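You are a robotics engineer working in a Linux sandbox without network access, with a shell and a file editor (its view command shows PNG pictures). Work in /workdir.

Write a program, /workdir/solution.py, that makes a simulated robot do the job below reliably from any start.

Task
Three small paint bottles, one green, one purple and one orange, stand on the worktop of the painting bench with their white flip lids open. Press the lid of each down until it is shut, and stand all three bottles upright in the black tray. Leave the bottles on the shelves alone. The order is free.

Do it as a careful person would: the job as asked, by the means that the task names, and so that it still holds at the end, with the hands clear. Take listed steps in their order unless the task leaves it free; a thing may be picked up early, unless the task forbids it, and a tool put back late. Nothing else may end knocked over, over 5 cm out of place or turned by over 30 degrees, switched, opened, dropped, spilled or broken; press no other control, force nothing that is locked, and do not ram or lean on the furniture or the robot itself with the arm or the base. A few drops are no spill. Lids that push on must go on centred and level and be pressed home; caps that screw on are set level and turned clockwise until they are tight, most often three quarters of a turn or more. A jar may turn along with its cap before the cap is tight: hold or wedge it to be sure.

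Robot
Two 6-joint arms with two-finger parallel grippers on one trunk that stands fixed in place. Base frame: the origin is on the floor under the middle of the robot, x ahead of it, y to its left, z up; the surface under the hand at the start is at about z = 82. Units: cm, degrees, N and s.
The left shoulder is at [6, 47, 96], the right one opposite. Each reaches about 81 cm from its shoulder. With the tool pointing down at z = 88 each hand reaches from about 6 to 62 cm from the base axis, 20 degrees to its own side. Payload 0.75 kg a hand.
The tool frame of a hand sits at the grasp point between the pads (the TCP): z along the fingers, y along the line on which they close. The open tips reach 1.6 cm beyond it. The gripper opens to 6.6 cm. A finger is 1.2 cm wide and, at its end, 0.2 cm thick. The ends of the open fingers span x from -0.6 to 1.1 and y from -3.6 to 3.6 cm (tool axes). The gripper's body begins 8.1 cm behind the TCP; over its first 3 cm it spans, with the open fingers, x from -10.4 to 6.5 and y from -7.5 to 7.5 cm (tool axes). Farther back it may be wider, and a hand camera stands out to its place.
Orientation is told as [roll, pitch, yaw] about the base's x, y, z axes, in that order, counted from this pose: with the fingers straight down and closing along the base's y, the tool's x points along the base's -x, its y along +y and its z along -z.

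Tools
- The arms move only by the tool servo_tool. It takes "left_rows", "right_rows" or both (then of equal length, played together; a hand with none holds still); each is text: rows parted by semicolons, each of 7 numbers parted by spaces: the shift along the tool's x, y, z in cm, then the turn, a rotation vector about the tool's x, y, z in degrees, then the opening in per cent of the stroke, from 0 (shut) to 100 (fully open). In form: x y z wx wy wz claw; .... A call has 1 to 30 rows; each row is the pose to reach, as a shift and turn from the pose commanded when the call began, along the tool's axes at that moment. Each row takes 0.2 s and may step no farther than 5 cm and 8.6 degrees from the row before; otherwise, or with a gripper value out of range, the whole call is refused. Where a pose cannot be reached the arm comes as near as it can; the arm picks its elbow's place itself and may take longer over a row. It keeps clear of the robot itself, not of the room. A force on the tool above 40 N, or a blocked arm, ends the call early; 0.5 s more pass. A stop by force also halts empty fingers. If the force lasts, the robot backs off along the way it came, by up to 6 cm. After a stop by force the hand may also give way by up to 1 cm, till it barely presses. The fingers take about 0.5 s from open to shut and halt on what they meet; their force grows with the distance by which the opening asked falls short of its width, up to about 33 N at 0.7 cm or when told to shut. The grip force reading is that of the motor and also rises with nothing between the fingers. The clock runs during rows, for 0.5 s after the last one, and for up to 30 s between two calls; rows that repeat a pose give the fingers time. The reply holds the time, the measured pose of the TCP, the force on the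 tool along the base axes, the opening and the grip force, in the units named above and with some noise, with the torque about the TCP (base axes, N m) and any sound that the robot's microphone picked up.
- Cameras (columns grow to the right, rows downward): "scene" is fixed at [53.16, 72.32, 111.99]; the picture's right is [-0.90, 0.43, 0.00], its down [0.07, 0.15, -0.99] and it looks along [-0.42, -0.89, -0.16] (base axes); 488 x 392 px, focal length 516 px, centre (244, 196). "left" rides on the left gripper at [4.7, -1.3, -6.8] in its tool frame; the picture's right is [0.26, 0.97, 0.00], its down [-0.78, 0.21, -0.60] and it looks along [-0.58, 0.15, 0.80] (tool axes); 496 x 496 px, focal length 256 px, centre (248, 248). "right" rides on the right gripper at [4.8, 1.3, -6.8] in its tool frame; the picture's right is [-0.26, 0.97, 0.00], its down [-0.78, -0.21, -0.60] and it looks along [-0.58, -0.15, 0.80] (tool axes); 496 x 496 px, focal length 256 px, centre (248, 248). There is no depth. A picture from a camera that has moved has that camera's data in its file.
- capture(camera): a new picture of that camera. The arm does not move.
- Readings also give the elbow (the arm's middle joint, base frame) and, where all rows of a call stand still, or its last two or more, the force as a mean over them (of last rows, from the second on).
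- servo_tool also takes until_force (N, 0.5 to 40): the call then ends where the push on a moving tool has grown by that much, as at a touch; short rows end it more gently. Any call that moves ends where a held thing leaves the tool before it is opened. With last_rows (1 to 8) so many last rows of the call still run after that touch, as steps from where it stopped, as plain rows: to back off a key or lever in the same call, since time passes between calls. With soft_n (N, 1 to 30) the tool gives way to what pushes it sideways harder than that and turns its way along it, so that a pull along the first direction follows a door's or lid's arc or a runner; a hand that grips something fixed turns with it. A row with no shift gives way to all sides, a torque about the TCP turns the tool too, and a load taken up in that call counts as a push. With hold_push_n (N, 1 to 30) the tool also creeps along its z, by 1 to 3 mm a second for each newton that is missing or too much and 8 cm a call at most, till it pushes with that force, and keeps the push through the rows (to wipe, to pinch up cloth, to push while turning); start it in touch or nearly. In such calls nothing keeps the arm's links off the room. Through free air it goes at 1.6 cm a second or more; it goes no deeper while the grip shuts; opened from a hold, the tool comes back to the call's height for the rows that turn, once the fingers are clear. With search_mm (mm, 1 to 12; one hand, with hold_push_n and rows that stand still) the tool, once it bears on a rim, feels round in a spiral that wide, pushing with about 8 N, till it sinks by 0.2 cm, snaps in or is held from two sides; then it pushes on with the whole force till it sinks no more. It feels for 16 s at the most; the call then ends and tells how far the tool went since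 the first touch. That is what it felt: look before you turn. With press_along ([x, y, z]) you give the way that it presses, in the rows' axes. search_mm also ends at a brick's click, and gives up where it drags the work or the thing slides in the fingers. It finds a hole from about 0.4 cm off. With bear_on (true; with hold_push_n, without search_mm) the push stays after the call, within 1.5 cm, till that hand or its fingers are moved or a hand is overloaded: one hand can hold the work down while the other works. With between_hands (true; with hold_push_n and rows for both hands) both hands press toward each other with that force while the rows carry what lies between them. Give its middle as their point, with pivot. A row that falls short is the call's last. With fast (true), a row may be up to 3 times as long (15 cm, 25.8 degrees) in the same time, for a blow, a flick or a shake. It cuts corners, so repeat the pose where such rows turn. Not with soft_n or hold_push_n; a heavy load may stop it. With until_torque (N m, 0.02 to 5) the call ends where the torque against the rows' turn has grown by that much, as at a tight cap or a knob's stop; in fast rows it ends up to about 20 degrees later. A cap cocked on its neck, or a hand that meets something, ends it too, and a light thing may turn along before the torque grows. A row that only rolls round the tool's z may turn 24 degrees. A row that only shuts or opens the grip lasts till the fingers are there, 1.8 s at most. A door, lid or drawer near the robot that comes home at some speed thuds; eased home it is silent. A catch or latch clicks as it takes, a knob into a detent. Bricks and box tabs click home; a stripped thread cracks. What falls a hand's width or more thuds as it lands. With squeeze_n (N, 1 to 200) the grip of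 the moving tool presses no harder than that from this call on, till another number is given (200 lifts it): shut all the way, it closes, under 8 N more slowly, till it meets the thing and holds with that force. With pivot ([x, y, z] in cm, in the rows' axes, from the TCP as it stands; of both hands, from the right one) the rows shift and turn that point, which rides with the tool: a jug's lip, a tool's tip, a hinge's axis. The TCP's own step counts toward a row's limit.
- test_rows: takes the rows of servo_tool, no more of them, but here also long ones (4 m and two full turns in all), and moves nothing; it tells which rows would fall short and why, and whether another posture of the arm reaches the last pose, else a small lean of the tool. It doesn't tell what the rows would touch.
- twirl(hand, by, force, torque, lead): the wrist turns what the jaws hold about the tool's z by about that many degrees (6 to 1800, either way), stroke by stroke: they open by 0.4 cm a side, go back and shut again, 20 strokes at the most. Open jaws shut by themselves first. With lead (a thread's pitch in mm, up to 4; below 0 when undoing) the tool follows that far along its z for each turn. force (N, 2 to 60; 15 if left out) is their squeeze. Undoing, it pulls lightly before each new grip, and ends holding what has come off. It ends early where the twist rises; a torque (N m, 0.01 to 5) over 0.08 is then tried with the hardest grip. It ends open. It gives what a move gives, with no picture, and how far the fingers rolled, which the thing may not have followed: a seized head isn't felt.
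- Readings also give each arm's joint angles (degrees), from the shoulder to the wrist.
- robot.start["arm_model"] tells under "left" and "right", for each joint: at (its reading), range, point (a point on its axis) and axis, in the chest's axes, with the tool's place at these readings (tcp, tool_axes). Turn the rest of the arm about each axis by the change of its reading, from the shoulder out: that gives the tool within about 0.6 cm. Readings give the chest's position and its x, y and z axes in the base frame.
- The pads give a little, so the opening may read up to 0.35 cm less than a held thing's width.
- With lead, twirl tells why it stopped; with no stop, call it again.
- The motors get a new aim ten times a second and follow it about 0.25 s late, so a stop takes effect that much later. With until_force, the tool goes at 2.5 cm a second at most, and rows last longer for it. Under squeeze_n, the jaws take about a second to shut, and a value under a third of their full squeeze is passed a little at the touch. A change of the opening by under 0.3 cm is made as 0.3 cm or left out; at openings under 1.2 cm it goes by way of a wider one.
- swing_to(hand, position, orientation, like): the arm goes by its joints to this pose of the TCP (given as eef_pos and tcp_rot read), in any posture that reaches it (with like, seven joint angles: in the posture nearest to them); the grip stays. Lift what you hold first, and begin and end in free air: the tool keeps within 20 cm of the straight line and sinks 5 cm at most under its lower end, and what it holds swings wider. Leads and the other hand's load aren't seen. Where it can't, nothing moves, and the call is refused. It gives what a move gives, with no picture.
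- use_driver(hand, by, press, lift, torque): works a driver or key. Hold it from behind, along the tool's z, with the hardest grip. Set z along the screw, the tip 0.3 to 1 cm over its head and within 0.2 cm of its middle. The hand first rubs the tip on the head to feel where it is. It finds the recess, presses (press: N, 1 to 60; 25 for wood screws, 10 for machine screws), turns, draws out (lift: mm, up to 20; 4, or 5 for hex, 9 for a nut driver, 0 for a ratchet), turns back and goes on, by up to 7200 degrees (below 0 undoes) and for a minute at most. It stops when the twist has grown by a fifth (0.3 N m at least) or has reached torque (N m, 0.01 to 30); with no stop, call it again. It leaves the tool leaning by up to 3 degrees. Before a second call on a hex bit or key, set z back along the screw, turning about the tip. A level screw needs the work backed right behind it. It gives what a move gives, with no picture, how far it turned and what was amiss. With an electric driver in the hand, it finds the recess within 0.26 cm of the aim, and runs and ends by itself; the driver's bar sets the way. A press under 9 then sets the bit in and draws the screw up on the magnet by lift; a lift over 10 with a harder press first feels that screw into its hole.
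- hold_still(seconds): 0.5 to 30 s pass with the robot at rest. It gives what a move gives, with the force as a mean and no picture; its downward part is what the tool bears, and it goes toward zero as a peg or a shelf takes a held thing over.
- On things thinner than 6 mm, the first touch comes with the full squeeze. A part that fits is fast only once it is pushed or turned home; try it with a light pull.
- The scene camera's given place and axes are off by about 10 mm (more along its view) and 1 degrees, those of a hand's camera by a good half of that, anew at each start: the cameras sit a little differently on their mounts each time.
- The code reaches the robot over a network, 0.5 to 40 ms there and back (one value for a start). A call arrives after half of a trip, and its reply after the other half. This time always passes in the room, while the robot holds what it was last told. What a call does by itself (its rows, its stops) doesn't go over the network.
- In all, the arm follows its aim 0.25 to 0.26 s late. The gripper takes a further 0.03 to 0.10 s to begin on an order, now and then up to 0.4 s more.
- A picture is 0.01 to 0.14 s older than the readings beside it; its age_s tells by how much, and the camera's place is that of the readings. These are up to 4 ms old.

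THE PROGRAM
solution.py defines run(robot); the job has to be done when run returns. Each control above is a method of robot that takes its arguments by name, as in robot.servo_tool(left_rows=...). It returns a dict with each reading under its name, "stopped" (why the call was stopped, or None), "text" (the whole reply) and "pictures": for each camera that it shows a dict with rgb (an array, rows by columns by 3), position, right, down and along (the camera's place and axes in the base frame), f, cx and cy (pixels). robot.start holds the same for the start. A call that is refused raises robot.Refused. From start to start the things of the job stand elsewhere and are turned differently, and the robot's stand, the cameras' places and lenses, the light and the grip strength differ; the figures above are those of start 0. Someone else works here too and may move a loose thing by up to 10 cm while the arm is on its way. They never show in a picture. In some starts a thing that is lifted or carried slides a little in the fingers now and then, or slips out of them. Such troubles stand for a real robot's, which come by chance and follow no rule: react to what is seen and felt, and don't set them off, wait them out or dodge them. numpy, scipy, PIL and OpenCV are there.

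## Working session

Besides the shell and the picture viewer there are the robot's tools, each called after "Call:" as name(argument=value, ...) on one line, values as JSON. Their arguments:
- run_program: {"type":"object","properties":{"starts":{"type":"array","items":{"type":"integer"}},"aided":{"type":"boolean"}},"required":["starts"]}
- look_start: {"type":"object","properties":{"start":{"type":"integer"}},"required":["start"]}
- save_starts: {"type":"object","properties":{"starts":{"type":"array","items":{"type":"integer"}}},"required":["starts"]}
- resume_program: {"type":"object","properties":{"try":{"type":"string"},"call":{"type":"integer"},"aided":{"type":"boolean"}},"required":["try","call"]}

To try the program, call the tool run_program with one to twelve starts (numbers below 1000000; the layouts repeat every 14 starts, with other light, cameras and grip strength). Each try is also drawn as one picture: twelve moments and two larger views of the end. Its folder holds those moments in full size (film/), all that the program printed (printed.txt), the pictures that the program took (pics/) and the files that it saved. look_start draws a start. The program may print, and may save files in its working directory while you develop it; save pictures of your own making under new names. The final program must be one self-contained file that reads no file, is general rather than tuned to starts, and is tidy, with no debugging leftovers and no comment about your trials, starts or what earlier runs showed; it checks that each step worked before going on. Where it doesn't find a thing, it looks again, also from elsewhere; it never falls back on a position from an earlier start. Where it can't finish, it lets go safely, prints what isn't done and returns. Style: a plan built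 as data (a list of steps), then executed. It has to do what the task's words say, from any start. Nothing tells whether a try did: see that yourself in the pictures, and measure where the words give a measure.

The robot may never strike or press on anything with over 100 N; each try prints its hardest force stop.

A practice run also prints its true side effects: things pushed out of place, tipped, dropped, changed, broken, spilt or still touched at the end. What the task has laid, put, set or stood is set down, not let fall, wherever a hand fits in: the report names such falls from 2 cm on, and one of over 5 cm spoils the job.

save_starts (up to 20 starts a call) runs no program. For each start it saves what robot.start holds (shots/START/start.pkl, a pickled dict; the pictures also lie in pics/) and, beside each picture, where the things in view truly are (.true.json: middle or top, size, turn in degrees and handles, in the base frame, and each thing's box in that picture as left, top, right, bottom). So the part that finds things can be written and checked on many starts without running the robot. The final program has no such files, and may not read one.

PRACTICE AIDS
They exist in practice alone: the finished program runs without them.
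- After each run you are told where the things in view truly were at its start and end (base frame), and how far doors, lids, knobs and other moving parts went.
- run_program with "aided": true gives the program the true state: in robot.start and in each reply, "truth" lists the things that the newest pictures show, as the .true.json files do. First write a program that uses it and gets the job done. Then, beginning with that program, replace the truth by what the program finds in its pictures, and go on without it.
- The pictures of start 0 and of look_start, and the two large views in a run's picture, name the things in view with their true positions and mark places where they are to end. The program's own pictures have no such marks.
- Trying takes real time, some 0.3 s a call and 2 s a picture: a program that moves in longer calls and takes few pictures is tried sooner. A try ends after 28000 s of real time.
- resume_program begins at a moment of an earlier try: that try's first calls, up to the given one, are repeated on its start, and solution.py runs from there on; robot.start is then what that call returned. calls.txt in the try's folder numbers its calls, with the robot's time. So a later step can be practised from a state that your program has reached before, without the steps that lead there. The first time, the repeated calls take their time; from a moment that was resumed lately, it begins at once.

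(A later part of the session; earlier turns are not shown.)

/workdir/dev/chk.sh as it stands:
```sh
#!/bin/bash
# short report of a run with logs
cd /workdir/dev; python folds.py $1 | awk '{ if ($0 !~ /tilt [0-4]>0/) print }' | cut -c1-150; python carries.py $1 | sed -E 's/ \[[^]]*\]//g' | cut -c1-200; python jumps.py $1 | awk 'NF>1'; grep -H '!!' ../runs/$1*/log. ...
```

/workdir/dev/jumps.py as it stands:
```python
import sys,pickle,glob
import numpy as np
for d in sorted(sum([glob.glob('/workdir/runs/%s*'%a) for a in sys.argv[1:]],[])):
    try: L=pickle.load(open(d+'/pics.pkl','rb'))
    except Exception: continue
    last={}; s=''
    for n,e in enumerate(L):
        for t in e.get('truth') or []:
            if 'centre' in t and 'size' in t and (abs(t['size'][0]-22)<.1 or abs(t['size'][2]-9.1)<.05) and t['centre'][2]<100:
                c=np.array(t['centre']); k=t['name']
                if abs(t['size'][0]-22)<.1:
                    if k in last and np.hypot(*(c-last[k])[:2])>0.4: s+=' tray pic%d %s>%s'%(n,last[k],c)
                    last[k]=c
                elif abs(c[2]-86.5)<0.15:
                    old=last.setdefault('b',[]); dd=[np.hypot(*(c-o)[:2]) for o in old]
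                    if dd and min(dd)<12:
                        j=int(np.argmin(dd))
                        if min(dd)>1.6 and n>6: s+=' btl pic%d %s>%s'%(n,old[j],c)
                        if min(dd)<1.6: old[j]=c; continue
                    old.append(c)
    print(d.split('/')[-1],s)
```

Call:
run_program(starts=[2000,2001,2002,2003,2004,2005,2006,2007,2008,2009,2010,2011], aided=true)

```text
start 2000: the program ran to its end; ended at 411 s after 234 calls; force stops 0; side effects: none; picture: runs/027_start2000/film.png
truly, at the start (base frame, cm): flip lid middle [39.0, 16.6, 92.4], turned to 100.0 degrees (shut 0.0, open 150.0); settled paint bottle middle [38.8, 14.7, 86.5], turned -6.0 degrees; block tray top [34.5, -10.1, 82.4], turned -53.0 degrees; flip lid middle [39.9, -30.5, 92.4], turned to 100.0 degrees (shut 0.0, open 150.0); settled paint bottle middle [38.9, -32.1, 86.5], turned -32.0 degrees; flip lid middle [39.5, 22.8, 92.4], turned to 100.0 degrees (shut 0.0, open 150.0); settled paint bottle middle [37.7, 22.1, 86.5], turned -69.0 degrees; soil block tray middle [34.5, -10.1, 83.2], turned -53.0 degrees; medium clay pot middle [59.5, -16.0, 87.3], turned 147.0 degrees; wide paint brush middle [53.8, 3.7, 83.1], turned 0.0 degrees; blue paint jar middle [57.0, 20.0, 84.6], turned -90.0 degrees; wide paint brush middle [56.5, 3.5, 83.1], turned 0.0 degrees; yellow paint jar middle [57.0, 27.5, 84.6], turned -90.0 degrees; banded clay pot middle [61.0, -30.0, 87.3], turned -91.0 degrees; ceramic brush rest middle [58.0, 4.5, 82.3], turned -90.0 degrees; wide paint brush middle [59.2, 3.3, 83.1], turned 0.0 degrees
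truly, at the end (base frame, cm): flip lid middle [34.8, -4.9, 92.0], turned to -0.0 degrees (shut 0.0, open 150.0); settled paint bottle middle [34.8, -4.9, 86.9], turned -74.0 degrees; block tray top [34.5, -10.1, 82.4], turned -53.0 degrees; flip lid middle [38.4, -14.9, 92.0], turned to -0.0 degrees (shut 0.0, open 150.0); settled paint bottle middle [38.4, -14.9, 86.9], turned -9.0 degrees; flip lid middle [28.7, -6.6, 92.0], turned to -0.0 degrees (shut 0.0, open 150.0); settled paint bottle middle [28.8, -6.6, 86.9], turned -52.0 degrees; river pebble middle [57.0, -41.9, 83.1], turned 104.0 degrees; copper plant tag middle [55.5, -52.0, 82.1], turned -84.0 degrees; copper plant tag middle [55.5, -61.0, 82.1], turned -88.0 degrees; banded clay pot middle [61.0, -30.0, 87.3], turned -91.0 degrees; tags and pebbles drawer middle [43.4, -45.3, 69.7], slid to 0.0 (shut 0.0, open 33.0); soil block tray middle [34.5, -10.1, 83.2], turned -53.0 degrees; blue paint jar middle [57.0, 20.0, 84.6], turned -90.0 degrees
truly, parts that move: flip lid turns from 0 (shut) to 150 (open) degrees: 100 at the start, 100 to 100 on the way, 100 at the end; flip lid turns from 0 (shut) to 150 (open) degrees: 100 at the start, 100 to 100 on the way, 100 at the end; flip lid turns from 0 (shut) to 150 (open) degrees: 100 at the start, 100 to 100 on the way, 100 at the end; tags and pebbles drawer slides from 0 (shut) to 330 (open) mm: 0 at the start, 0 to 0 on the way, 0 at the end; dryer switch turns from 0 (shut) to 44 (open) degrees: -0 at the start, -0 to -0 on the way, -0 at the end; flip lid turns from 0 (shut) to 150 (open) degrees: 100.1 at the start, 100.1 to 100.1 on the way, 100.1 at the end; flip lid turns from 0 (shut) to 150 (open) degrees: 71.8 at the start, 71.8 to 71.8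 on the way, 71.8 at the end; flip lid turns from 0 (shut) to 150 (open) degrees: 71.8 at the start, 71.8 to 71.8 on the way, 71.8 at the end

start 2001: the program ran to its end; ended at 567 s after 308 calls; force stops 0; side effects: none; picture: runs/027_start2001/film.png
truly, at the start (base frame, cm): flip lid middle [49.9, 13.8, 92.4], turned to 100.0 degrees (shut 0.0, open 150.0); settled paint bottle middle [49.4, 15.6, 86.5], turned -164.0 degrees; block tray top [30.6, -5.8, 82.4], turned 87.0 degrees; flip lid middle [33.6, -19.8, 92.4], turned to 100.0 degrees (shut 0.0, open 150.0); settled paint bottle middle [31.8, -20.4, 86.5], turned -73.0 degrees; flip lid middle [29.5, 30.8, 92.4], turned to 100.0 degrees (shut 0.0, open 150.0); settled paint bottle middle [29.8, 28.9, 86.5], turned 9.0 degrees; soil block tray middle [30.6, -5.8, 83.2], turned 87.0 degrees; wide paint brush middle [53.8, 3.7, 83.1], turned 0.0 degrees; wide paint brush middle [56.5, 3.5, 83.1], turned 0.0 degrees; medium clay pot middle [59.5, -16.0, 87.3], turned 148.0 degrees; ceramic brush rest middle [58.0, 4.5, 82.3], turned -90.0 degrees; wide paint brush middle [59.2, 3.3, 83.1], turned 0.0 degrees; wide paint brush middle [61.9, 3.1, 83.1], turned 0.0 degrees; markers drawer middle [43.4, 10.0, 69.7], slid to 0.0 (shut 0.0, open 33.0); blue paint jar middle [57.0, 20.0, 84.6], turned -90.0 degrees
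truly, at the end (base frame, cm): flip lid middle [34.2, 0.9, 92.0], turned to -0.0 degrees (shut 0.0, open 150.0); settled paint bottle middle [34.2, 0.8, 86.9], turned 174.0 degrees; block tray top [30.6, -5.8, 82.4], turned 87.0 degrees; flip lid middle [33.5, -10.1, 92.0], turned to -0.0 degrees (shut 0.0, open 150.0); settled paint bottle middle [33.5, -10.1, 86.9], turned -20.0 degrees; flip lid middle [28.4, -3.5, 92.0], turned to -0.0 degrees (shut 0.0, open 150.0); settled paint bottle middle [28.4, -3.4, 86.9], turned 23.0 degrees; river pebble middle [57.0, -41.9, 83.1], turned 104.0 degrees; copper plant tag middle [55.5, -52.0, 82.1], turned -84.0 degrees; red paint jar middle [57.0, 35.0, 84.6], turned -90.0 degrees; copper plant tag middle [55.5, -61.0, 82.1], turned -88.0 degrees; yellow paint jar middle [57.0, 27.5, 84.6], turned -90.0 degrees; banded clay pot middle [61.0, -30.0, 87.3], turned -91.0 degrees; tags and pebbles drawer middle [43.4, -45.3, 69.7], slid to 0.0 (shut 0.0, open 33.0)
truly, parts that move: flip lid turns from 0 (shut) to 150 (open) degrees: 100 at the start, 100 to 100 on the way, 100 at the end; flip lid turns from 0 (shut) to 150 (open) degrees: 100 at the start, 100 to 100 on the way, 100 at the end; flip lid turns from 0 (shut) to 150 (open) degrees: 100 at the start, 100 to 100 on the way, 100 at the end; markers drawer slides from 0 (shut) to 330 (open) mm: 0 at the start, 0 to 0 on the way, 0 at the end; tags and pebbles drawer slides from 0 (shut) to 330 (open) mm: 0 at the start, 0 to 0 on the way, 0 at the end; dryer switch turns from 0 (shut) to 44 (open) degrees: -0 at the start, -0 to -0 on the way, -0 at the end; flip lid turns from 0 (shut) to 150 (open) degrees: 100.3 at the start, 100.3 to 100.3 on the way,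 100.3 at the end; flip lid turns from 0 (shut) to 150 (open) degrees: 72.5 at the start, 72.5 to 72.5 on the way, 72.5 at the end
put_in_tray: the tray is not where it was

start 2002: the program ran to its end; ended at 400 s after 225 calls; force stops 0; side effects: none; picture: runs/027_start2002/film.png
truly, at the start (base frame, cm): flip lid middle [39.6, 12.5, 92.4], turned to 100.0 degrees (shut 0.0, open 150.0); settled paint bottle middle [38.3, 13.9, 86.5], turned -138.0 degrees; block tray top [37.9, -8.9, 82.4], turned -90.0 degrees; flip lid middle [36.9, -31.5, 92.4], turned to 100.0 degrees (shut 0.0, open 150.0); settled paint bottle middle [36.9, -33.4, 86.5], turned 1.0 degrees; flip lid middle [34.3, 27.5, 92.4], turned to 100.0 degrees (shut 0.0, open 150.0); settled paint bottle middle [32.4, 27.7, 86.5], turned -96.0 degrees; soil block tray middle [37.9, -8.9, 83.2], turned -90.0 degrees; blue paint jar middle [57.0, 20.0, 84.6], turned -90.0 degrees; yellow paint jar middle [57.0, 27.5, 84.6], turned -90.0 degrees; wide paint brush middle [53.8, 3.7, 83.1], turned 0.0 degrees; medium clay pot middle [59.5, -16.0, 87.3], turned 148.0 degrees; red paint jar middle [57.0, 35.0, 84.6], turned -90.0 degrees; wide paint brush middle [56.5, 3.5, 83.1], turned 0.0 degrees; ceramic brush rest middle [58.0, 4.5, 82.3], turned -90.0 degrees; wide paint brush middle [59.2, 3.3, 83.1], turned 0.0 degrees
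truly, at the end (base frame, cm): flip lid middle [41.1, -6.9, 92.0], turned to -0.0 degrees (shut 0.0, open 150.0); settled paint bottle middle [41.1, -6.9, 86.9], turned -175.0 degrees; block tray top [37.9, -8.9, 82.4], turned -90.0 degrees; flip lid middle [38.4, -15.5, 92.0], turned to -0.0 degrees (shut 0.0, open 150.0); settled paint bottle middle [38.4, -15.4, 86.9], turned 24.0 degrees; flip lid middle [35.6, -2.4, 92.0], turned to -0.0 degrees (shut 0.0, open 150.0); settled paint bottle middle [35.6, -2.4, 86.9], turned -105.0 degrees; river pebble middle [57.0, -41.9, 83.1], turned 104.0 degrees; copper plant tag middle [55.5, -52.0, 82.1], turned -84.0 degrees; copper plant tag middle [55.5, -61.0, 82.1], turned -88.0 degrees; yellow paint jar middle [57.0, 27.5, 84.6], turned -90.0 degrees; banded clay pot middle [61.0, -30.0, 87.3], turned -91.0 degrees; tags and pebbles drawer middle [43.4, -45.3, 69.7], slid to 0.0 (shut 0.0, open 33.0); blue paint jar middle [57.0, 20.0, 84.6], turned -90.0 degrees
truly, parts that move: flip lid turns from 0 (shut) to 150 (open) degrees: 100 at the start, 100 to 100 on the way, 100 at the end; flip lid turns from 0 (shut) to 150 (open) degrees: 100 at the start, 99.9 to 100 on the way, 99.9 at the end; flip lid turns from 0 (shut) to 150 (open) degrees: 100 at the start, -0 to 100 on the way, -0 at the end; tags and pebbles drawer slides from 0 (shut) to 330 (open) mm: 0 at the start, 0 to 0 on the way, 0 at the end; markers drawer slides from 0 (shut) to 330 (open) mm: 0 at the start, 0 to 0 on the way, 0 at the end; flip lid turns from 0 (shut) to 150 (open) degrees: 99.9 at the start, 42.2 to 99.9 on the way, 42.2 at the end; flip lid turns from 0 (shut) to 150 (open) degrees: 72 at the start, 42.6 to 72 on the way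, 42.6 at the end; flip lid turns from 0 (shut) to 150 (open) degrees: 72 at the start, -0 to 72 on the way, -0 at the end

start 2003: the program ran to its end; ended at 394 s after 227 calls; force stops 0; side effects: none; picture: runs/027_start2003/film.png
truly, at the start (base frame, cm): flip lid middle [50.7, 32.6, 92.4], turned to 100.0 degrees (shut 0.0, open 150.0); settled paint bottle middle [49.9, 34.4, 86.5], turned -156.0 degrees; block tray top [35.3, 0.4, 82.4], turned 93.0 degrees; flip lid middle [36.1, -13.9, 92.4], turned to 100.0 degrees (shut 0.0, open 150.0); settled paint bottle middle [34.6, -15.1, 86.5], turned -51.0 degrees; flip lid middle [36.8, 32.9, 92.4], turned to 100.0 degrees (shut 0.0, open 150.0); settled paint bottle middle [37.9, 34.5, 86.5], turned 144.0 degrees; copper plant tag middle [55.5, -47.0, 82.1], turned -84.0 degrees; copper plant tag middle [55.5, -56.0, 82.1], turned -88.0 degrees; river pebble middle [57.0, -36.9, 83.1], turned 104.0 degrees; banded clay pot middle [61.0, -25.0, 87.3], turned -91.0 degrees; red paint jar middle [57.0, 40.0, 84.6], turned -90.0 degrees; embosser word dial middle [69.8, -61.8, 85.5], turned to 0.0 degrees (shut 0.0, open 180.0); yellow paint jar middle [57.0, 32.5, 84.6], turned -90.0 degrees; embosser lever middle [78.2, -55.0, 99.4], turned to -0.0 degrees (shut 0.0, open 55.0); blue paint jar middle [57.0, 25.0, 84.6], turned -90.0 degrees
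truly, at the end (base frame, cm): flip lid middle [38.0, 7.0, 92.0], turned to -0.0 degrees (shut 0.0, open 150.0); settled paint bottle middle [38.0, 7.0, 86.9], turned 169.0 degrees; block tray top [35.3, 0.4, 82.4], turned 93.0 degrees; flip lid middle [38.4, -5.5, 92.0], turned to -0.0 degrees (shut 0.0, open 150.0); settled paint bottle middle [38.5, -5.5, 86.9], turned -60.0 degrees; flip lid middle [32.6, 0.1, 92.0], turned to -0.0 degrees (shut 0.0, open 150.0); settled paint bottle middle [32.6, 0.1, 86.9], turned 105.0 degrees; red paint jar middle [57.0, 40.0, 84.6], turned -90.0 degrees; copper plant tag middle [55.5, -47.0, 82.1], turned -84.0 degrees; river pebble middle [57.0, -36.9, 83.1], turned 104.0 degrees; yellow paint jar middle [57.0, 32.5, 84.6], turned -90.0 degrees; copper plant tag middle [55.5, -56.0, 82.1], turned -88.0 degrees; blue paint jar middle [57.0, 25.0, 84.6], turned -90.0 degrees; tags and pebbles drawer middle [43.4, -40.3, 69.7], slid to 0.0 (shut 0.0, open 33.0); banded clay pot middle [61.0, -25.0, 87.3], turned -91.0 degrees; painted pebble middle [57.1, -68.1, 83.1], turned 131.0 degrees
truly, parts that move: flip lid turns from 0 (shut) to 150 (open) degrees: 100 at the start, 100 to 100 on the way, 100 at the end; flip lid turns from 0 (shut) to 150 (open) degrees: 100 at the start, 100 to 100 on the way, 100 at the end; flip lid turns from 0 (shut) to 150 (open) degrees: 100 at the start, -0 to 100 on the way, -0 at the end; embosser word dial turns from 0 (shut) to 180 (open) degrees: 0 at the start, 0 to 0 on the way, 0 at the end; embosser lever turns from 0 (shut) to 55 (open) degrees: -0 at the start, -0 to -0 on the way, -0 at the end; tags and pebbles drawer slides from 0 (shut) to 330 (open) mm: 0 at the start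, 0 to 0 on the way, 0 at the end; dryer switch turns from 0 (shut) to 44 (open) degrees: -0 at the start, -0 to -0 on the way, -0 at the end; flip lid turns from 0 (shut) to 150 (open) degrees: 100.5 at the start, 100.5 to 100.5 on the way, 100.5 at the end

start 2004: the program ran to its end; ended at 418 s after 242 calls; force stops 0; side effects: none; picture: runs/027_start2004/film.png
truly, at the start (base frame, cm): flip lid middle [44.5, 26.8, 92.4], turned to 100.0 degrees (shut 0.0, open 150.0); settled paint bottle middle [44.3, 24.9, 86.5], turned -7.0 degrees; block tray top [37.7, -4.1, 82.4], turned 96.0 degrees; flip lid middle [45.1, -39.8, 92.4], turned to 100.0 degrees (shut 0.0, open 150.0); settled paint bottle middle [43.8, -41.2, 86.5], turned -41.0 degrees; flip lid middle [35.9, 14.6, 92.4], turned to 100.0 degrees (shut 0.0, open 150.0); settled paint bottle middle [35.7, 12.7, 86.5], turned -6.0 degrees; soil block tray middle [37.7, -4.1, 83.2], turned 96.0 degrees; wooden name board middle [57.5, 74.0, 82.4], turned -87.0 degrees; medium clay pot middle [59.5, -16.0, 87.3], turned 148.0 degrees; brushes drawer middle [43.4, 65.3, 69.7], slid to 0.0 (shut 0.0, open 33.0); wide paint brush middle [53.8, 3.7, 83.1], turned 0.0 degrees; banded clay pot middle [61.0, -30.0, 87.3], turned -91.0 degrees; small clay saucer middle [59.5, 89.0, 83.1], turned 173.0 degrees; wide paint brush middle [56.5, 3.5, 83.1], turned 0.0 degrees; wide paint brush middle [59.2, 3.3, 83.1], turned 0.0 degrees
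truly, at the end (base frame, cm): flip lid middle [34.6, 2.5, 92.0], turned to -0.0 degrees (shut 0.0, open 150.0); settled paint bottle middle [34.6, 2.6, 86.9], turned -36.0 degrees; block tray top [37.7, -4.1, 82.4], turned 96.0 degrees; flip lid middle [38.9, -11.0, 92.0], turned to -0.0 degrees (shut 0.0, open 150.0); settled paint bottle middle [38.9, -11.0, 86.9], turned -3.0 degrees; flip lid middle [40.7, -2.3, 92.0], turned to -0.0 degrees (shut 0.0, open 150.0); settled paint bottle middle [40.7, -2.3, 86.9], turned -16.0 degrees; river pebble middle [57.0, -41.9, 83.1], turned 104.0 degrees; copper plant tag middle [55.5, -52.0, 82.1], turned -84.0 degrees; copper plant tag middle [55.5, -61.0, 82.1], turned -88.0 degrees; banded clay pot middle [61.0, -30.0, 87.3], turned -91.0 degrees; tags and pebbles drawer middle [43.4, -45.3, 69.7], slid to 0.0 (shut 0.0, open 33.0)
truly, parts that move: flip lid turns from 0 (shut) to 150 (open) degrees: 100 at the start, 73.7 to 100 on the way, 73.7 at the end; flip lid turns from 0 (shut) to 150 (open) degrees: 100 at the start, 100 to 100 on the way, 100 at the end; flip lid turns from 0 (shut) to 150 (open) degrees: 100 at the start, 100 to 100.1 on the way, 100.1 at the end; brushes drawer slides from 0 (shut) to 330 (open) mm: 0 at the start, 0 to 0 on the way, 0 at the end; tags and pebbles drawer slides from 0 (shut) to 330 (open) mm: 0 at the start, 0 to 0 on the way, 0 at the end; markers drawer slides from 0 (shut) to 330 (open) mm: 0 at the start, 0 to 0 on the way, 0 at the end; flip lid turns from 0 (shut) to 150 (open) degrees: 72.5 at the start, -0 to 72.5 on the way, -0 at the end; flip lid turns from 0 (shut) to 150 (open) degrees: 72.6 at the start, 72.6 to 72.6 on the way, 72.6 at the end

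start 2005: the program ran to its end; ended at 445 s after 257 calls; force stops 0; side effects: none; picture: runs/027_start2005/film.png
truly, at the start (base frame, cm): flip lid middle [43.1, 7.0, 92.4], turned to 100.0 degrees (shut 0.0, open 150.0); settled paint bottle middle [44.2, 8.6, 86.5], turned 145.0 degrees; block tray top [37.7, -12.5, 82.4], turned 67.0 degrees; flip lid middle [50.9, -33.1, 92.4], turned to 100.0 degrees (shut 0.0, open 150.0); settled paint bottle middle [49.2, -34.0, 86.5], turned -61.0 degrees; flip lid middle [36.0, 26.1, 92.4], turned to 100.0 degrees (shut 0.0, open 150.0); settled paint bottle middle [35.0, 27.7, 86.5], turned -148.0 degrees; soil block tray middle [37.7, -12.5, 83.2], turned 67.0 degrees; medium clay pot middle [59.5, -16.0, 87.3], turned 147.0 degrees; wide paint brush middle [53.8, 3.7, 83.1], turned 0.0 degrees; wide paint brush middle [56.5, 3.5, 83.1], turned 0.0 degrees; wooden name board middle [57.5, 74.0, 82.4], turned -87.0 degrees; wide paint brush middle [59.2, 3.3, 83.1], turned 0.0 degrees; ceramic brush rest middle [58.0, 4.5, 82.3], turned -90.0 degrees; banded clay pot middle [61.0, -30.0, 87.3], turned -91.0 degrees; wide paint brush middle [61.9, 3.1, 83.1], turned 0.0 degrees
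truly, at the end (base frame, cm): flip lid middle [39.7, -13.6, 92.0], turned to -0.0 degrees (shut 0.0, open 150.0); settled paint bottle middle [39.7, -13.6, 86.9], turned 118.0 degrees; block tray top [37.7, -12.5, 82.4], turned 67.0 degrees; flip lid middle [32.3, -17.4, 92.0], turned to -0.0 degrees (shut 0.0, open 150.0); settled paint bottle middle [32.3, -17.4, 86.9], turned -85.0 degrees; flip lid middle [38.0, -4.8, 92.0], turned to -0.0 degrees (shut 0.0, open 150.0); settled paint bottle middle [38.0, -4.9, 86.9], turned -141.0 degrees; copper plant tag middle [55.5, -52.0, 82.1], turned -84.0 degrees; river pebble middle [57.0, -41.9, 83.1], turned 104.0 degrees; red paint jar middle [57.0, 35.0, 84.6], turned -90.0 degrees; copper plant tag middle [55.5, -61.0, 82.1], turned -88.0 degrees; yellow paint jar middle [57.0, 27.5, 84.6], turned -90.0 degrees; banded clay pot middle [61.0, -30.0, 87.3], turned -91.0 degrees; tags and pebbles drawer middle [43.4, -45.3, 69.7], slid to 0.0 (shut 0.0, open 33.0); soil block tray middle [37.7, -12.5, 83.2], turned 67.0 degrees; blue paint jar middle [57.0, 20.0, 84.6], turned -90.0 degrees
truly, parts that move: flip lid turns from 0 (shut) to 150 (open) degrees: 100 at the start, 100 to 100 on the way, 100 at the end; flip lid turns from 0 (shut) to 150 (open) degrees: 100 at the start, 100 to 100 on the way, 100 at the end; flip lid turns from 0 (shut) to 150 (open) degrees: 100 at the start, 100 to 100 on the way, 100 at the end; tags and pebbles drawer slides from 0 (shut) to 330 (open) mm: 0 at the start, 0 to 0 on the way, 0 at the end; dryer switch turns from 0 (shut) to 44 (open) degrees: -0 at the start, -0 to -0 on the way, -0 at the end; banding wheel speed dial turns from 0 (shut) to 140 (open) degrees: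 0 at the start, 0 to 0 on the way, 0 at the end; markers drawer slides from 0 (shut) to 330 (open) mm: 0 at the start, 0 to 0 on the way, 0 at the end; flip lid turns from 0 (shut) to 150 (open) degrees: 100.3 at the start, 100.3 to 100.3 on the way, 100.3 at the end

start 2006: the program ran to its end; ended at 465 s after 255 calls; force stops 0; side effects: none; picture: runs/027_start2006/film.png
truly, at the start (base frame, cm): flip lid middle [42.8, 7.9, 92.4], turned to 100.0 degrees (shut 0.0, open 150.0); settled paint bottle middle [43.3, 6.0, 86.5], turned 16.0 degrees; block tray top [35.8, -14.9, 82.4], turned -117.0 degrees; flip lid middle [50.1, -41.9, 92.4], turned to 100.0 degrees (shut 0.0, open 150.0); settled paint bottle middle [49.9, -40.0, 86.5], turned -173.0 degrees; flip lid middle [37.4, 15.4, 92.4], turned to 100.0 degrees (shut 0.0, open 150.0); settled paint bottle middle [36.9, 13.5, 86.5], turned -14.0 degrees; soil block tray middle [35.8, -14.9, 83.2], turned -117.0 degrees; wide paint brush middle [53.8, -1.3, 83.1], turned 0.0 degrees; blue paint jar middle [57.0, 15.0, 84.6], turned -90.0 degrees; wide paint brush middle [56.5, -1.5, 83.1], turned 0.0 degrees; yellow paint jar middle [57.0, 22.5, 84.6], turned -90.0 degrees; ceramic brush rest middle [58.0, -0.5, 82.3], turned -90.0 degrees; wide paint brush middle [59.2, -1.7, 83.1], turned 0.0 degrees; medium clay pot middle [59.5, -21.0, 87.3], turned 148.0 degrees; markers drawer middle [43.4, 5.0, 69.7], slid to 0.0 (shut 0.0, open 33.0)
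truly, at the end (base frame, cm): flip lid middle [38.0, -15.3, 92.0], turned to -0.0 degrees (shut 0.0, open 150.0); settled paint bottle middle [38.0, -15.3, 86.9], turned -54.0 degrees; block tray top [35.8, -14.9, 82.4], turned -117.0 degrees; flip lid middle [30.0, -19.0, 92.0], turned to -0.0 degrees (shut 0.0, open 150.0); settled paint bottle middle [30.0, -19.0, 86.9], turned 165.0 degrees; flip lid middle [36.1, -7.9, 92.0], turned to -0.0 degrees (shut 0.0, open 150.0); settled paint bottle middle [36.1, -7.9, 86.9], turned 32.0 degrees; river pebble middle [57.0, -46.9, 83.1], turned 104.0 degrees; copper plant tag middle [55.5, -57.0, 82.1], turned -84.0 degrees; banded clay pot middle [61.0, -35.0, 87.3], turned -91.0 degrees; red paint jar middle [57.0, 30.0, 84.6], turned -90.0 degrees; soil block tray middle [35.8, -14.9, 83.2], turned -117.0 degrees; tags and pebbles drawer middle [43.4, -50.3, 69.7], slid to 0.0 (shut 0.0, open 33.0); copper plant tag middle [55.5, -66.0, 82.1], turned -88.0 degrees; yellow paint jar middle [57.0, 22.5, 84.6], turned -90.0 degrees; medium clay pot middle [59.5, -21.0, 87.3], turned 148.0 degrees
truly, parts that move: flip lid turns from 0 (shut) to 150 (open) degrees: 100 at the start, 100 to 100 on the way, 100 at the end; flip lid turns from 0 (shut) to 150 (open) degrees: 100 at the start, 100 to 100.1 on the way, 100.1 at the end; flip lid turns from 0 (shut) to 150 (open) degrees: 100 at the start, -0 to 100 on the way, -0 at the end; markers drawer slides from 0 (shut) to 330 (open) mm: 0 at the start, 0 to 0 on the way, 0 at the end; tags and pebbles drawer slides from 0 (shut) to 330 (open) mm: 0 at the start, 0 to 0 on the way, 0 at the end; brushes drawer slides from 0 (shut) to 330 (open) mm: 0 at the start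, 0 to 0 on the way, 0 at the end; dryer switch turns from 0 (shut) to 44 (open) degrees: -0 at the start, -0 to -0 on the way, -0 at the end; banding wheel speed dial turns from 0 (shut) to 140 (open) degrees: 0 at the start, 0 to 0 on the way, 0 at the end
put_in_tray: the orange bottle has slid in the fingers

start 2007: the program ran to its end; ended at 428 s after 242 calls; force stops 0; side effects: none; picture: runs/027_start2007/film.png
truly, at the start (base frame, cm): flip lid middle [46.4, 36.2, 92.4], turned to 100.0 degrees (shut 0.0, open 150.0); settled paint bottle middle [46.8, 34.3, 86.5], turned 11.0 degrees; block tray top [36.0, -5.4, 82.4], turned 58.0 degrees; flip lid middle [29.3, -25.0, 92.4], turned to 100.0 degrees (shut 0.0, open 150.0); settled paint bottle middle [31.0, -24.1, 86.5], turned 118.0 degrees; flip lid middle [46.1, 21.1, 92.4], turned to 100.0 degrees (shut 0.0, open 150.0); settled paint bottle middle [44.9, 22.6, 86.5], turned -140.0 degrees; soil block tray middle [36.0, -5.4, 83.2], turned 58.0 degrees; wide paint brush middle [53.8, 8.7, 83.1], turned 0.0 degrees; medium clay pot middle [59.5, -11.0, 87.3], turned 148.0 degrees; wide paint brush middle [56.5, 8.5, 83.1], turned 0.0 degrees; blue paint jar middle [57.0, 25.0, 84.6], turned -90.0 degrees; yellow paint jar middle [57.0, 32.5, 84.6], turned -90.0 degrees; ceramic brush rest middle [58.0, 9.5, 82.3], turned -90.0 degrees; wide paint brush middle [59.2, 8.3, 83.1], turned 0.0 degrees; red paint jar middle [57.0, 40.0, 84.6], turned -90.0 degrees
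truly, at the end (base frame, cm): flip lid middle [41.5, -1.2, 92.0], turned to -0.0 degrees (shut 0.0, open 150.0); settled paint bottle middle [41.5, -1.2, 86.9], turned -5.0 degrees; block tray top [36.0, -5.4, 82.4], turned 58.0 degrees; flip lid middle [34.6, -11.8, 92.0], turned to -0.0 degrees (shut 0.0, open 150.0); settled paint bottle middle [34.6, -11.8, 86.9], turned 126.0 degrees; flip lid middle [33.5, -3.5, 92.0], turned to -0.0 degrees (shut 0.0, open 150.0); settled paint bottle middle [33.5, -3.6, 86.9], turned -166.0 degrees; red paint jar middle [57.0, 40.0, 84.6], turned -90.0 degrees; copper plant tag middle [55.5, -47.0, 82.1], turned -84.0 degrees; river pebble middle [57.0, -36.9, 83.1], turned 104.0 degrees; copper plant tag middle [55.5, -56.0, 82.1], turned -88.0 degrees; yellow paint jar middle [57.0, 32.5, 84.6], turned -90.0 degrees; blue paint jar middle [57.0, 25.0, 84.6], turned -90.0 degrees; tags and pebbles drawer middle [43.4, -40.3, 69.7], slid to 0.0 (shut 0.0, open 33.0); banded clay pot middle [61.0, -25.0, 87.3], turned -91.0 degrees; painted pebble middle [57.1, -68.1, 83.1], turned 131.0 degrees
truly, parts that move: flip lid turns from 0 (shut) to 150 (open) degrees: 100 at the start, 100 to 100 on the way, 100 at the end; flip lid turns from 0 (shut) to 150 (open) degrees: 100 at the start, -0 to 100 on the way, -0 at the end; flip lid turns from 0 (shut) to 150 (open) degrees: 100 at the start, 100 to 100 on the way, 100 at the end; tags and pebbles drawer slides from 0 (shut) to 330 (open) mm: 0 at the start, 0 to 0 on the way, 0 at the end; dryer switch turns from 0 (shut) to 44 (open) degrees: -0 at the start, -0 to -0 on the way, -0 at the end; flip lid turns from 0 (shut) to 150 (open) degrees: 72.6 at the start, 72.6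 to 72.6 on the way, 72.6 at the end; flip lid turns from 0 (shut) to 150 (open) degrees: 72.7 at the start, 72.7 to 72.7 on the way, 72.7 at the end; flip lid turns from 0 (shut) to 150 (open) degrees: 72.5 at the start, -0 to 72.5 on the way, -0 at the end
put_in_tray: the green bottle has slid in the fingers

start 2008: the program ran to its end; ended at 396 s after 229 calls; force stops 0; side effects: none; picture: runs/027_start2008/film.png
truly, at the start (base frame, cm): flip lid middle [36.4, 24.4, 92.4], turned to 100.0 degrees (shut 0.0, open 150.0); settled paint bottle middle [36.4, 26.3, 86.5], turned 179.0 degrees; block tray top [37.5, -12.1, 82.4], turned 85.0 degrees; flip lid middle [45.4, -40.1, 92.4], turned to 100.0 degrees (shut 0.0, open 150.0); settled paint bottle middle [47.3, -39.8, 86.5], turned 100.0 degrees; flip lid middle [31.1, 5.3, 92.4], turned to 100.0 degrees (shut 0.0, open 150.0); settled paint bottle middle [29.4, 4.5, 86.5], turned -64.0 degrees; soil block tray middle [37.5, -12.1, 83.2], turned 85.0 degrees; wide paint brush middle [53.8, 3.7, 83.1], turned 0.0 degrees; wide paint brush middle [56.5, 3.5, 83.1], turned 0.0 degrees; blue paint jar middle [57.0, 20.0, 84.6], turned -90.0 degrees; medium clay pot middle [59.5, -16.0, 87.3], turned 148.0 degrees; ceramic brush rest middle [58.0, 4.5, 82.3], turned -90.0 degrees; wide paint brush middle [59.2, 3.3, 83.1], turned 0.0 degrees; yellow paint jar middle [57.0, 27.5, 84.6], turned -90.0 degrees; wide paint brush middle [61.9, 3.1, 83.1], turned 0.0 degrees
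truly, at the end (base frame, cm): flip lid middle [35.1, -5.5, 92.0], turned to -0.0 degrees (shut 0.0, open 150.0); settled paint bottle middle [35.1, -5.5, 86.9], turned 152.0 degrees; block tray top [37.5, -12.1, 82.4], turned 85.0 degrees; flip lid middle [33.6, -18.3, 92.0], turned to -0.0 degrees (shut 0.0, open 150.0); settled paint bottle middle [33.6, -18.3, 86.9], turned -177.0 degrees; flip lid middle [40.0, -12.1, 92.0], turned to -0.0 degrees (shut 0.0, open 150.0); settled paint bottle middle [40.0, -12.1, 86.9], turned -84.0 degrees; river pebble middle [57.0, -41.9, 83.1], turned 104.0 degrees; copper plant tag middle [55.5, -52.0, 82.1], turned -84.0 degrees; copper plant tag middle [55.5, -61.0, 82.1], turned -88.0 degrees; banded clay pot middle [61.0, -30.0, 87.3], turned -91.0 degrees; tags and pebbles drawer middle [43.4, -45.3, 69.7], slid to 0.0 (shut 0.0, open 33.0); soil block tray middle [37.5, -12.1, 83.2], turned 85.0 degrees; blue paint jar middle [57.0, 20.0, 84.6], turned -90.0 degrees
truly, parts that move: flip lid turns from 0 (shut) to 150 (open) degrees: 100 at the start, 100 to 100 on the way, 100 at the end; flip lid turns from 0 (shut) to 150 (open) degrees: 100 at the start, 100 to 100 on the way, 100 at the end; flip lid turns from 0 (shut) to 150 (open) degrees: 100 at the start, 100 to 100 on the way, 100 at the end; tags and pebbles drawer slides from 0 (shut) to 330 (open) mm: 0 at the start, 0 to 0 on the way, 0 at the end; markers drawer slides from 0 (shut) to 330 (open) mm: 0 at the start, 0 to 0 on the way, 0 at the end; flip lid turns from 0 (shut) to 150 (open) degrees: 100 at the start, 100 to 100 on the way, 100 at the end; flip lid turns from 0 (shut) to 150 (open) degrees: 70.5 at the start, 70.5 to 70.5 on the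 way, 70.5 at the end; flip lid turns from 0 (shut) to 150 (open) degrees: 69.9 at the start, 69.9 to 69.9 on the way, 69.9 at the end

start 2009: the program ran to its end; ended at 395 s after 227 calls; force stops 0; side effects: none; picture: runs/027_start2009/film.png
truly, at the start (base frame, cm): flip lid middle [38.3, 27.8, 92.4], turned to 100.0 degrees (shut 0.0, open 150.0); settled paint bottle middle [39.8, 29.0, 86.5], turned 129.0 degrees; block tray top [31.5, 0.5, 82.4], turned -118.0 degrees; flip lid middle [36.4, -20.0, 92.4], turned to 100.0 degrees (shut 0.0, open 150.0); settled paint bottle middle [38.2, -19.3, 86.5], turned 112.0 degrees; flip lid middle [28.4, 24.9, 92.4], turned to 100.0 degrees (shut 0.0, open 150.0); settled paint bottle middle [30.3, 25.2, 86.5], turned 98.0 degrees; soil block tray middle [31.5, 0.5, 83.2], turned -118.0 degrees; wide paint brush middle [48.8, 8.7, 83.1], turned 0.0 degrees; medium clay pot middle [54.5, -11.0, 87.3], turned 147.0 degrees; wide paint brush middle [51.5, 8.5, 83.1], turned 0.0 degrees; wide paint brush middle [54.2, 8.3, 83.1], turned 0.0 degrees; ceramic brush rest middle [53.0, 9.5, 82.3], turned -90.0 degrees; blue paint jar middle [52.0, 25.0, 84.6], turned -90.0 degrees; wide paint brush middle [56.9, 8.1, 83.1], turned 0.0 degrees; yellow paint jar middle [52.0, 32.5, 84.6], turned -90.0 degrees
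truly, at the end (base frame, cm): flip lid middle [28.9, 1.4, 92.0], turned to -0.0 degrees (shut 0.0, open 150.0); settled paint bottle middle [28.8, 1.4, 86.9], turned 95.0 degrees; block tray top [31.5, 0.5, 82.4], turned -118.0 degrees; flip lid middle [30.6, -6.6, 92.0], turned to -0.0 degrees (shut 0.0, open 150.0); settled paint bottle middle [30.6, -6.6, 86.9], turned 133.0 degrees; flip lid middle [36.5, 5.1, 92.0], turned to -0.0 degrees (shut 0.0, open 150.0); settled paint bottle middle [36.4, 5.1, 86.9], turned 88.0 degrees; copper plant tag middle [50.5, -47.0, 82.1], turned -84.0 degrees; river pebble middle [52.0, -36.9, 83.1], turned 104.0 degrees; copper plant tag middle [50.5, -56.0, 82.1], turned -88.0 degrees; blue paint jar middle [52.0, 25.0, 84.6], turned -90.0 degrees; banded clay pot middle [56.0, -25.0, 87.3], turned -91.0 degrees; painted pebble middle [52.0, -68.1, 83.1], turned 131.0 degrees
truly, parts that move: flip lid turns from 0 (shut) to 150 (open) degrees: 100 at the start, 100 to 100 on the way, 100 at the end; flip lid turns from 0 (shut) to 150 (open) degrees: 100 at the start, 100 to 100 on the way, 100 at the end; flip lid turns from 0 (shut) to 150 (open) degrees: 100 at the start, 99.9 to 100 on the way, 99.9 at the end; dryer switch turns from 0 (shut) to 44 (open) degrees: -0 at the start, -0 to -0 on the way, -0 at the end; flip lid turns from 0 (shut) to 150 (open) degrees: 100.3 at the start, 100.3 to 100.3 on the way, 100.3 at the end; flip lid turns from 0 (shut) to 150 (open) degrees: 73.2 at the start, 73.2 to 73.2 on the way, 73.2 at the end; flip lid turns from 0 (shut) to 150 (open) degrees: 73.3 at the start, 73.3 to 73.3 on the way, 73.3 at the end; flip lid turns from 0 (shut) to 150 (open) degrees: 74.1 at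 the start, 74.1 to 74.1 on the way, 74.1 at the end

start 2010: the program ran to its end; ended at 432 s after 248 calls; force stops 0; side effects: none; picture: runs/027_start2010/film.png
truly, at the start (base frame, cm): flip lid middle [41.4, 17.3, 92.4], turned to 100.0 degrees (shut 0.0, open 150.0); settled paint bottle middle [40.8, 15.5, 86.5], turned -17.0 degrees; block tray top [35.4, -3.0, 82.4], turned 137.0 degrees; flip lid middle [43.0, -23.1, 92.4], turned to 100.0 degrees (shut 0.0, open 150.0); settled paint bottle middle [44.3, -24.5, 86.5], turned 43.0 degrees; flip lid middle [34.7, 29.6, 92.4], turned to 100.0 degrees (shut 0.0, open 150.0); settled paint bottle middle [36.2, 28.4, 86.5], turned 50.0 degrees; soil block tray middle [35.4, -3.0, 83.2], turned 137.0 degrees; blue paint jar middle [57.0, 20.0, 84.6], turned -90.0 degrees; yellow paint jar middle [57.0, 27.5, 84.6], turned -90.0 degrees; wide paint brush middle [53.8, 3.7, 83.1], turned 0.0 degrees; red paint jar middle [57.0, 35.0, 84.6], turned -90.0 degrees; wide paint brush middle [56.5, 3.5, 83.1], turned 0.0 degrees; ceramic brush rest middle [58.0, 4.5, 82.3], turned -90.0 degrees; wide paint brush middle [59.2, 3.3, 83.1], turned 0.0 degrees; markers drawer middle [43.4, 10.0, 69.7], slid to 0.0 (shut 0.0, open 33.0)
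truly, at the end (base frame, cm): flip lid middle [37.3, -1.5, 92.0], turned to -0.0 degrees (shut 0.0, open 150.0); settled paint bottle middle [37.3, -1.5, 86.9], turned 13.0 degrees; block tray top [35.4, -3.0, 82.4], turned 137.0 degrees; flip lid middle [37.6, -9.1, 92.0], turned to -0.0 degrees (shut 0.0, open 150.0); settled paint bottle middle [37.6, -9.1, 86.9], turned 61.0 degrees; flip lid middle [28.5, -1.0, 92.0], turned to -0.0 degrees (shut 0.0, open 150.0); settled paint bottle middle [28.5, -0.9, 86.9], turned 20.0 degrees; river pebble middle [57.0, -41.9, 83.1], turned 104.0 degrees; copper plant tag middle [55.5, -52.0, 82.1], turned -84.0 degrees; copper plant tag middle [55.5, -61.0, 82.1], turned -88.0 degrees; banded clay pot middle [61.0, -30.0, 87.3], turned -91.0 degrees; tags and pebbles drawer middle [43.4, -45.3, 69.7], slid to 0.0 (shut 0.0, open 33.0); blue paint jar middle [57.0, 20.0, 84.6], turned -90.0 degrees
truly, parts that move: flip lid turns from 0 (shut) to 150 (open) degrees: 100 at the start, 71.7 to 100.1 on the way, 71.7 at the end; flip lid turns from 0 (shut) to 150 (open) degrees: 100 at the start, 100 to 100 on the way, 100 at the end; flip lid turns from 0 (shut) to 150 (open) degrees: 100 at the start, 100 to 100 on the way, 100 at the end; markers drawer slides from 0 (shut) to 330 (open) mm: 0 at the start, 0 to 0 on the way, 0 at the end; tags and pebbles drawer slides from 0 (shut) to 330 (open) mm: 0 at the start, 0 to 0 on the way, 0 at the end; flip lid turns from 0 (shut) to 150 (open) degrees: 71.8 at the start, 71.8 to 71.9 on the way, 71.9 at the end; flip lid turns from 0 (shut) to 150 (open) degrees: 39.9 at the start, 39.9 to 39.9 on the way, 39.9 at the end; flip lid turns from 0 (shut) to 150 (open)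 degrees: 39.9 at the start, -0 to 40 on the way, -0 at the end
put_in_tray: the green bottle has slid in the fingers

start 2011: the program ran to its end; ended at 413 s after 228 calls; force stops 0; side effects: none; picture: runs/027_start2011/film.png
truly, at the start (base frame, cm): flip lid middle [35.6, 24.2, 92.4], turned to 100.0 degrees (shut 0.0, open 150.0); settled paint bottle middle [33.7, 23.9, 86.5], turned -82.0 degrees; block tray top [35.9, -6.1, 82.4], turned -118.0 degrees; flip lid middle [32.7, -35.2, 92.4], turned to 100.0 degrees (shut 0.0, open 150.0); settled paint bottle middle [34.5, -36.0, 86.5], turned 66.0 degrees; flip lid middle [41.6, 21.0, 92.4], turned to 100.0 degrees (shut 0.0, open 150.0); settled paint bottle middle [43.2, 22.1, 86.5], turned 125.0 degrees; blue paint jar middle [57.0, 20.0, 84.6], turned -90.0 degrees; soil block tray middle [35.9, -6.1, 83.2], turned -118.0 degrees; yellow paint jar middle [57.0, 27.5, 84.6], turned -90.0 degrees; wide paint brush middle [53.8, 3.7, 83.1], turned 0.0 degrees; red paint jar middle [57.0, 35.0, 84.6], turned -90.0 degrees; wide paint brush middle [56.5, 3.5, 83.1], turned 0.0 degrees; ceramic brush rest middle [58.0, 4.5, 82.3], turned -90.0 degrees; wide paint brush middle [59.2, 3.3, 83.1], turned 0.0 degrees; markers drawer middle [43.4, 10.0, 69.7], slid to 0.0 (shut 0.0, open 33.0)
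truly, at the end (base frame, cm): flip lid middle [36.1, 0.6, 92.0], turned to -0.0 degrees (shut 0.0, open 150.0); settled paint bottle middle [36.1, 0.6, 86.9], turned -98.0 degrees; block tray top [35.9, -6.1, 82.4], turned -118.0 degrees; flip lid middle [30.9, -10.9, 92.0], turned to -0.0 degrees (shut 0.0, open 150.0); settled paint bottle middle [30.9, -10.9, 86.9], turned 101.0 degrees; flip lid middle [38.1, -8.6, 92.0], turned to -0.0 degrees (shut 0.0, open 150.0); settled paint bottle middle [38.0, -8.6, 86.9], turned 160.0 degrees; river pebble middle [57.0, -41.9, 83.1], turned 104.0 degrees; copper plant tag middle [55.5, -52.0, 82.1], turned -84.0 degrees; red paint jar middle [57.0, 35.0, 84.6], turned -90.0 degrees; copper plant tag middle [55.5, -61.0, 82.1], turned -88.0 degrees; banded clay pot middle [61.0, -30.0, 87.3], turned -91.0 degrees; yellow paint jar middle [57.0, 27.5, 84.6], turned -90.0 degrees; tags and pebbles drawer middle [43.4, -45.3, 69.7], slid to 0.0 (shut 0.0, open 33.0); blue paint jar middle [57.0, 20.0, 84.6], turned -90.0 degrees
truly, parts that move: flip lid turns from 0 (shut) to 150 (open) degrees: 100 at the start, 100 to 100 on the way, 100 at the end; flip lid turns from 0 (shut) to 150 (open) degrees: 100 at the start, 100 to 100 on the way, 100 at the end; flip lid turns from 0 (shut) to 150 (open) degrees: 100 at the start, 100 to 100 on the way, 100 at the end; markers drawer slides from 0 (shut) to 330 (open) mm: 0 at the start, 0 to 0 on the way, 0 at the end; tags and pebbles drawer slides from 0 (shut) to 330 (open) mm: 0 at the start, 0 to 0 on the way, 0 at the end; banding wheel speed dial turns from 0 (shut) to 140 (open) degrees: 0 at the start, 0 to 0 on the way, 0 at the end; flip lid turns from 0 (shut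) to 150 (open) degrees: 100.1 at the start, 100.1 to 100.1 on the way, 100.1 at the end; flip lid turns from 0 (shut) to 150 (open) degrees: 70.1 at the start, -0 to 70.2 on the way, -0 at the end
```

```bash
cd /workdir/dev; ./chk.sh 027 | grep -v '^027.* | z4[^!]*$'; grep -B6 '!! sight_spot' ../runs/027_start2001/log.txt | cut -c1-180; grep '>> \(carry\|put_back\|search\)' ../runs/027_start2001/log.txt | cut -c1-120
```

```text
start2005 gre  (left ([ 0 15 15] 29.0) stray [-0.6  0.4 -0.9] lid 100.3>80.3>79.9 tilt 9>0 up 0.1 shift 1.4 fz 3
start2005 gre  (left ([ 0 10 15] 28.6) stray [-0.6  0.4 -0.9] lid 81.5>62.1>62.2 tilt 11>0 up 0.2 shift 1.0 fz 1
start2006 gre  (left ([ 0 40 0] 29.6) stray [-0.2  0.2  0.3] lid 76.9>55.5>56.0 tilt 8>0 up 0.1 shift 0.9 fz 2
start2008 pur  (right ([180 10 0] 24.6) stray [0.1 0.1 0. ] lid 71.9>35.6>35.7 tilt 7>0 up 0.1 shift 1.1 fz 4
start2009 pur  (right ([180 15 0] 27.0) stray [0.1 0.4 0.3] lid 74.1>38.7>34.7 tilt 7>0 up 0.1 shift 0.9 fz 6
start2009 ora  (left ([ 0 15 0] 28.5)
start2011 ora  (left ([0 0 0] 28.2)
start2011 ora  (left ([0 5 0] 26.7)
027_start2001 l gre yaw-36 lean10 | z4.6 d1.1 t0 m0.92 | z4.7 d1.1 t1 m0.91 | z4.3 d1.0 t0 m0.93 | z4.7 d1.0 t1 m0.94 | z4.3 d1.0 t1 m0.92 | z4.8 d0.9 t1 m0.92 | !! the tray is not where it was z5.0 d
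027_start2006 l ora yaw-47 lean25 | z0.1 d1.3 t0 m0.96 | !! the orange bottle has slid in the fingers z0.1 d1.3 t0 m0.96 |
027_start2007 l gre yaw-17 lean20 | z2.3 d3.5 t1 m0.95 | !! the green bottle has slid in the fingers z2.3 d3.5 t1 m0.95 |
027_start2010 l gre yaw-43 lean15 | z2.5 d3.5 t2 m0.95 | !! the green bottle has slid in the fingers z2.5 d3.5 t2 m0.95 |
027_start2001: 290.6 !! put_in_tray the tray is not where it was
027_start2006: 254.4 !! put_in_tray the orange bottle has slid in the fingers
027_start2007: 335.1 !! put_in_tray the green bottle has slid in the fingers
027_start2010: 105.1 !! put_in_tray the green bottle has slid in the fingers
 282.0    load pic45 slip [-0.02  0.03  0.39] match 0.94 <green [38.5  4.1 95.5] h-84 lid-0 tilt0>
 285.6       . l [36.74  2.7  91.78] [-0.6, -9.7, -54.8] w 3.11 f [-11.4, 16.9, -3.6]  lid -0.0 btl [36.4, 3.0, 90.8] tilt 1 h -90.0 
 285.6    load pic46 slip [-0.07  0.01  0.15] match 0.92 <green [36.8  2.7 95. ] h-86 lid-0 tilt1>
 290.6       . l [29.17 -3.53 92.17] [-0.6, -10.5, -65.3] w 3.11 f [-9.2, 22.9, -4.2]  lid -0.0 btl [28.9, -3.2, 91.3] tilt 1 h -101.0 
 290.6    load pic47 slip [-0.06  0.03 -0.06] match 0.92 <green [29.2 -3.5 95.4] h-97 lid-0 tilt1>
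 290.6    track  pic47 purple 2.5 -> None 0.1s
 290.6 !! sight_spot the tray is not where it was
  15.8 >> search  (tray green orange purple)
 116.9 >> carry  <purple [ 31.8 -20.6  91. ] h17 lid0 tilt0> 
 239.3 >> search  (tray)
 255.9 >> carry  <green [50.6 15.1 91.3] h-67 lid0 tilt0> 
 290.6 >> put_back 
 325.6 >> search  (green)
 336.9 >> search  (tray)
 353.3 >> carry  <green [50.6 15.  91.2] h-2 lid-1 tilt0> 
 466.1 >> search  (tray)
 482.9 >> carry  <orange [30.7 29.2 91.1] h108 lid0 tilt0> 
```

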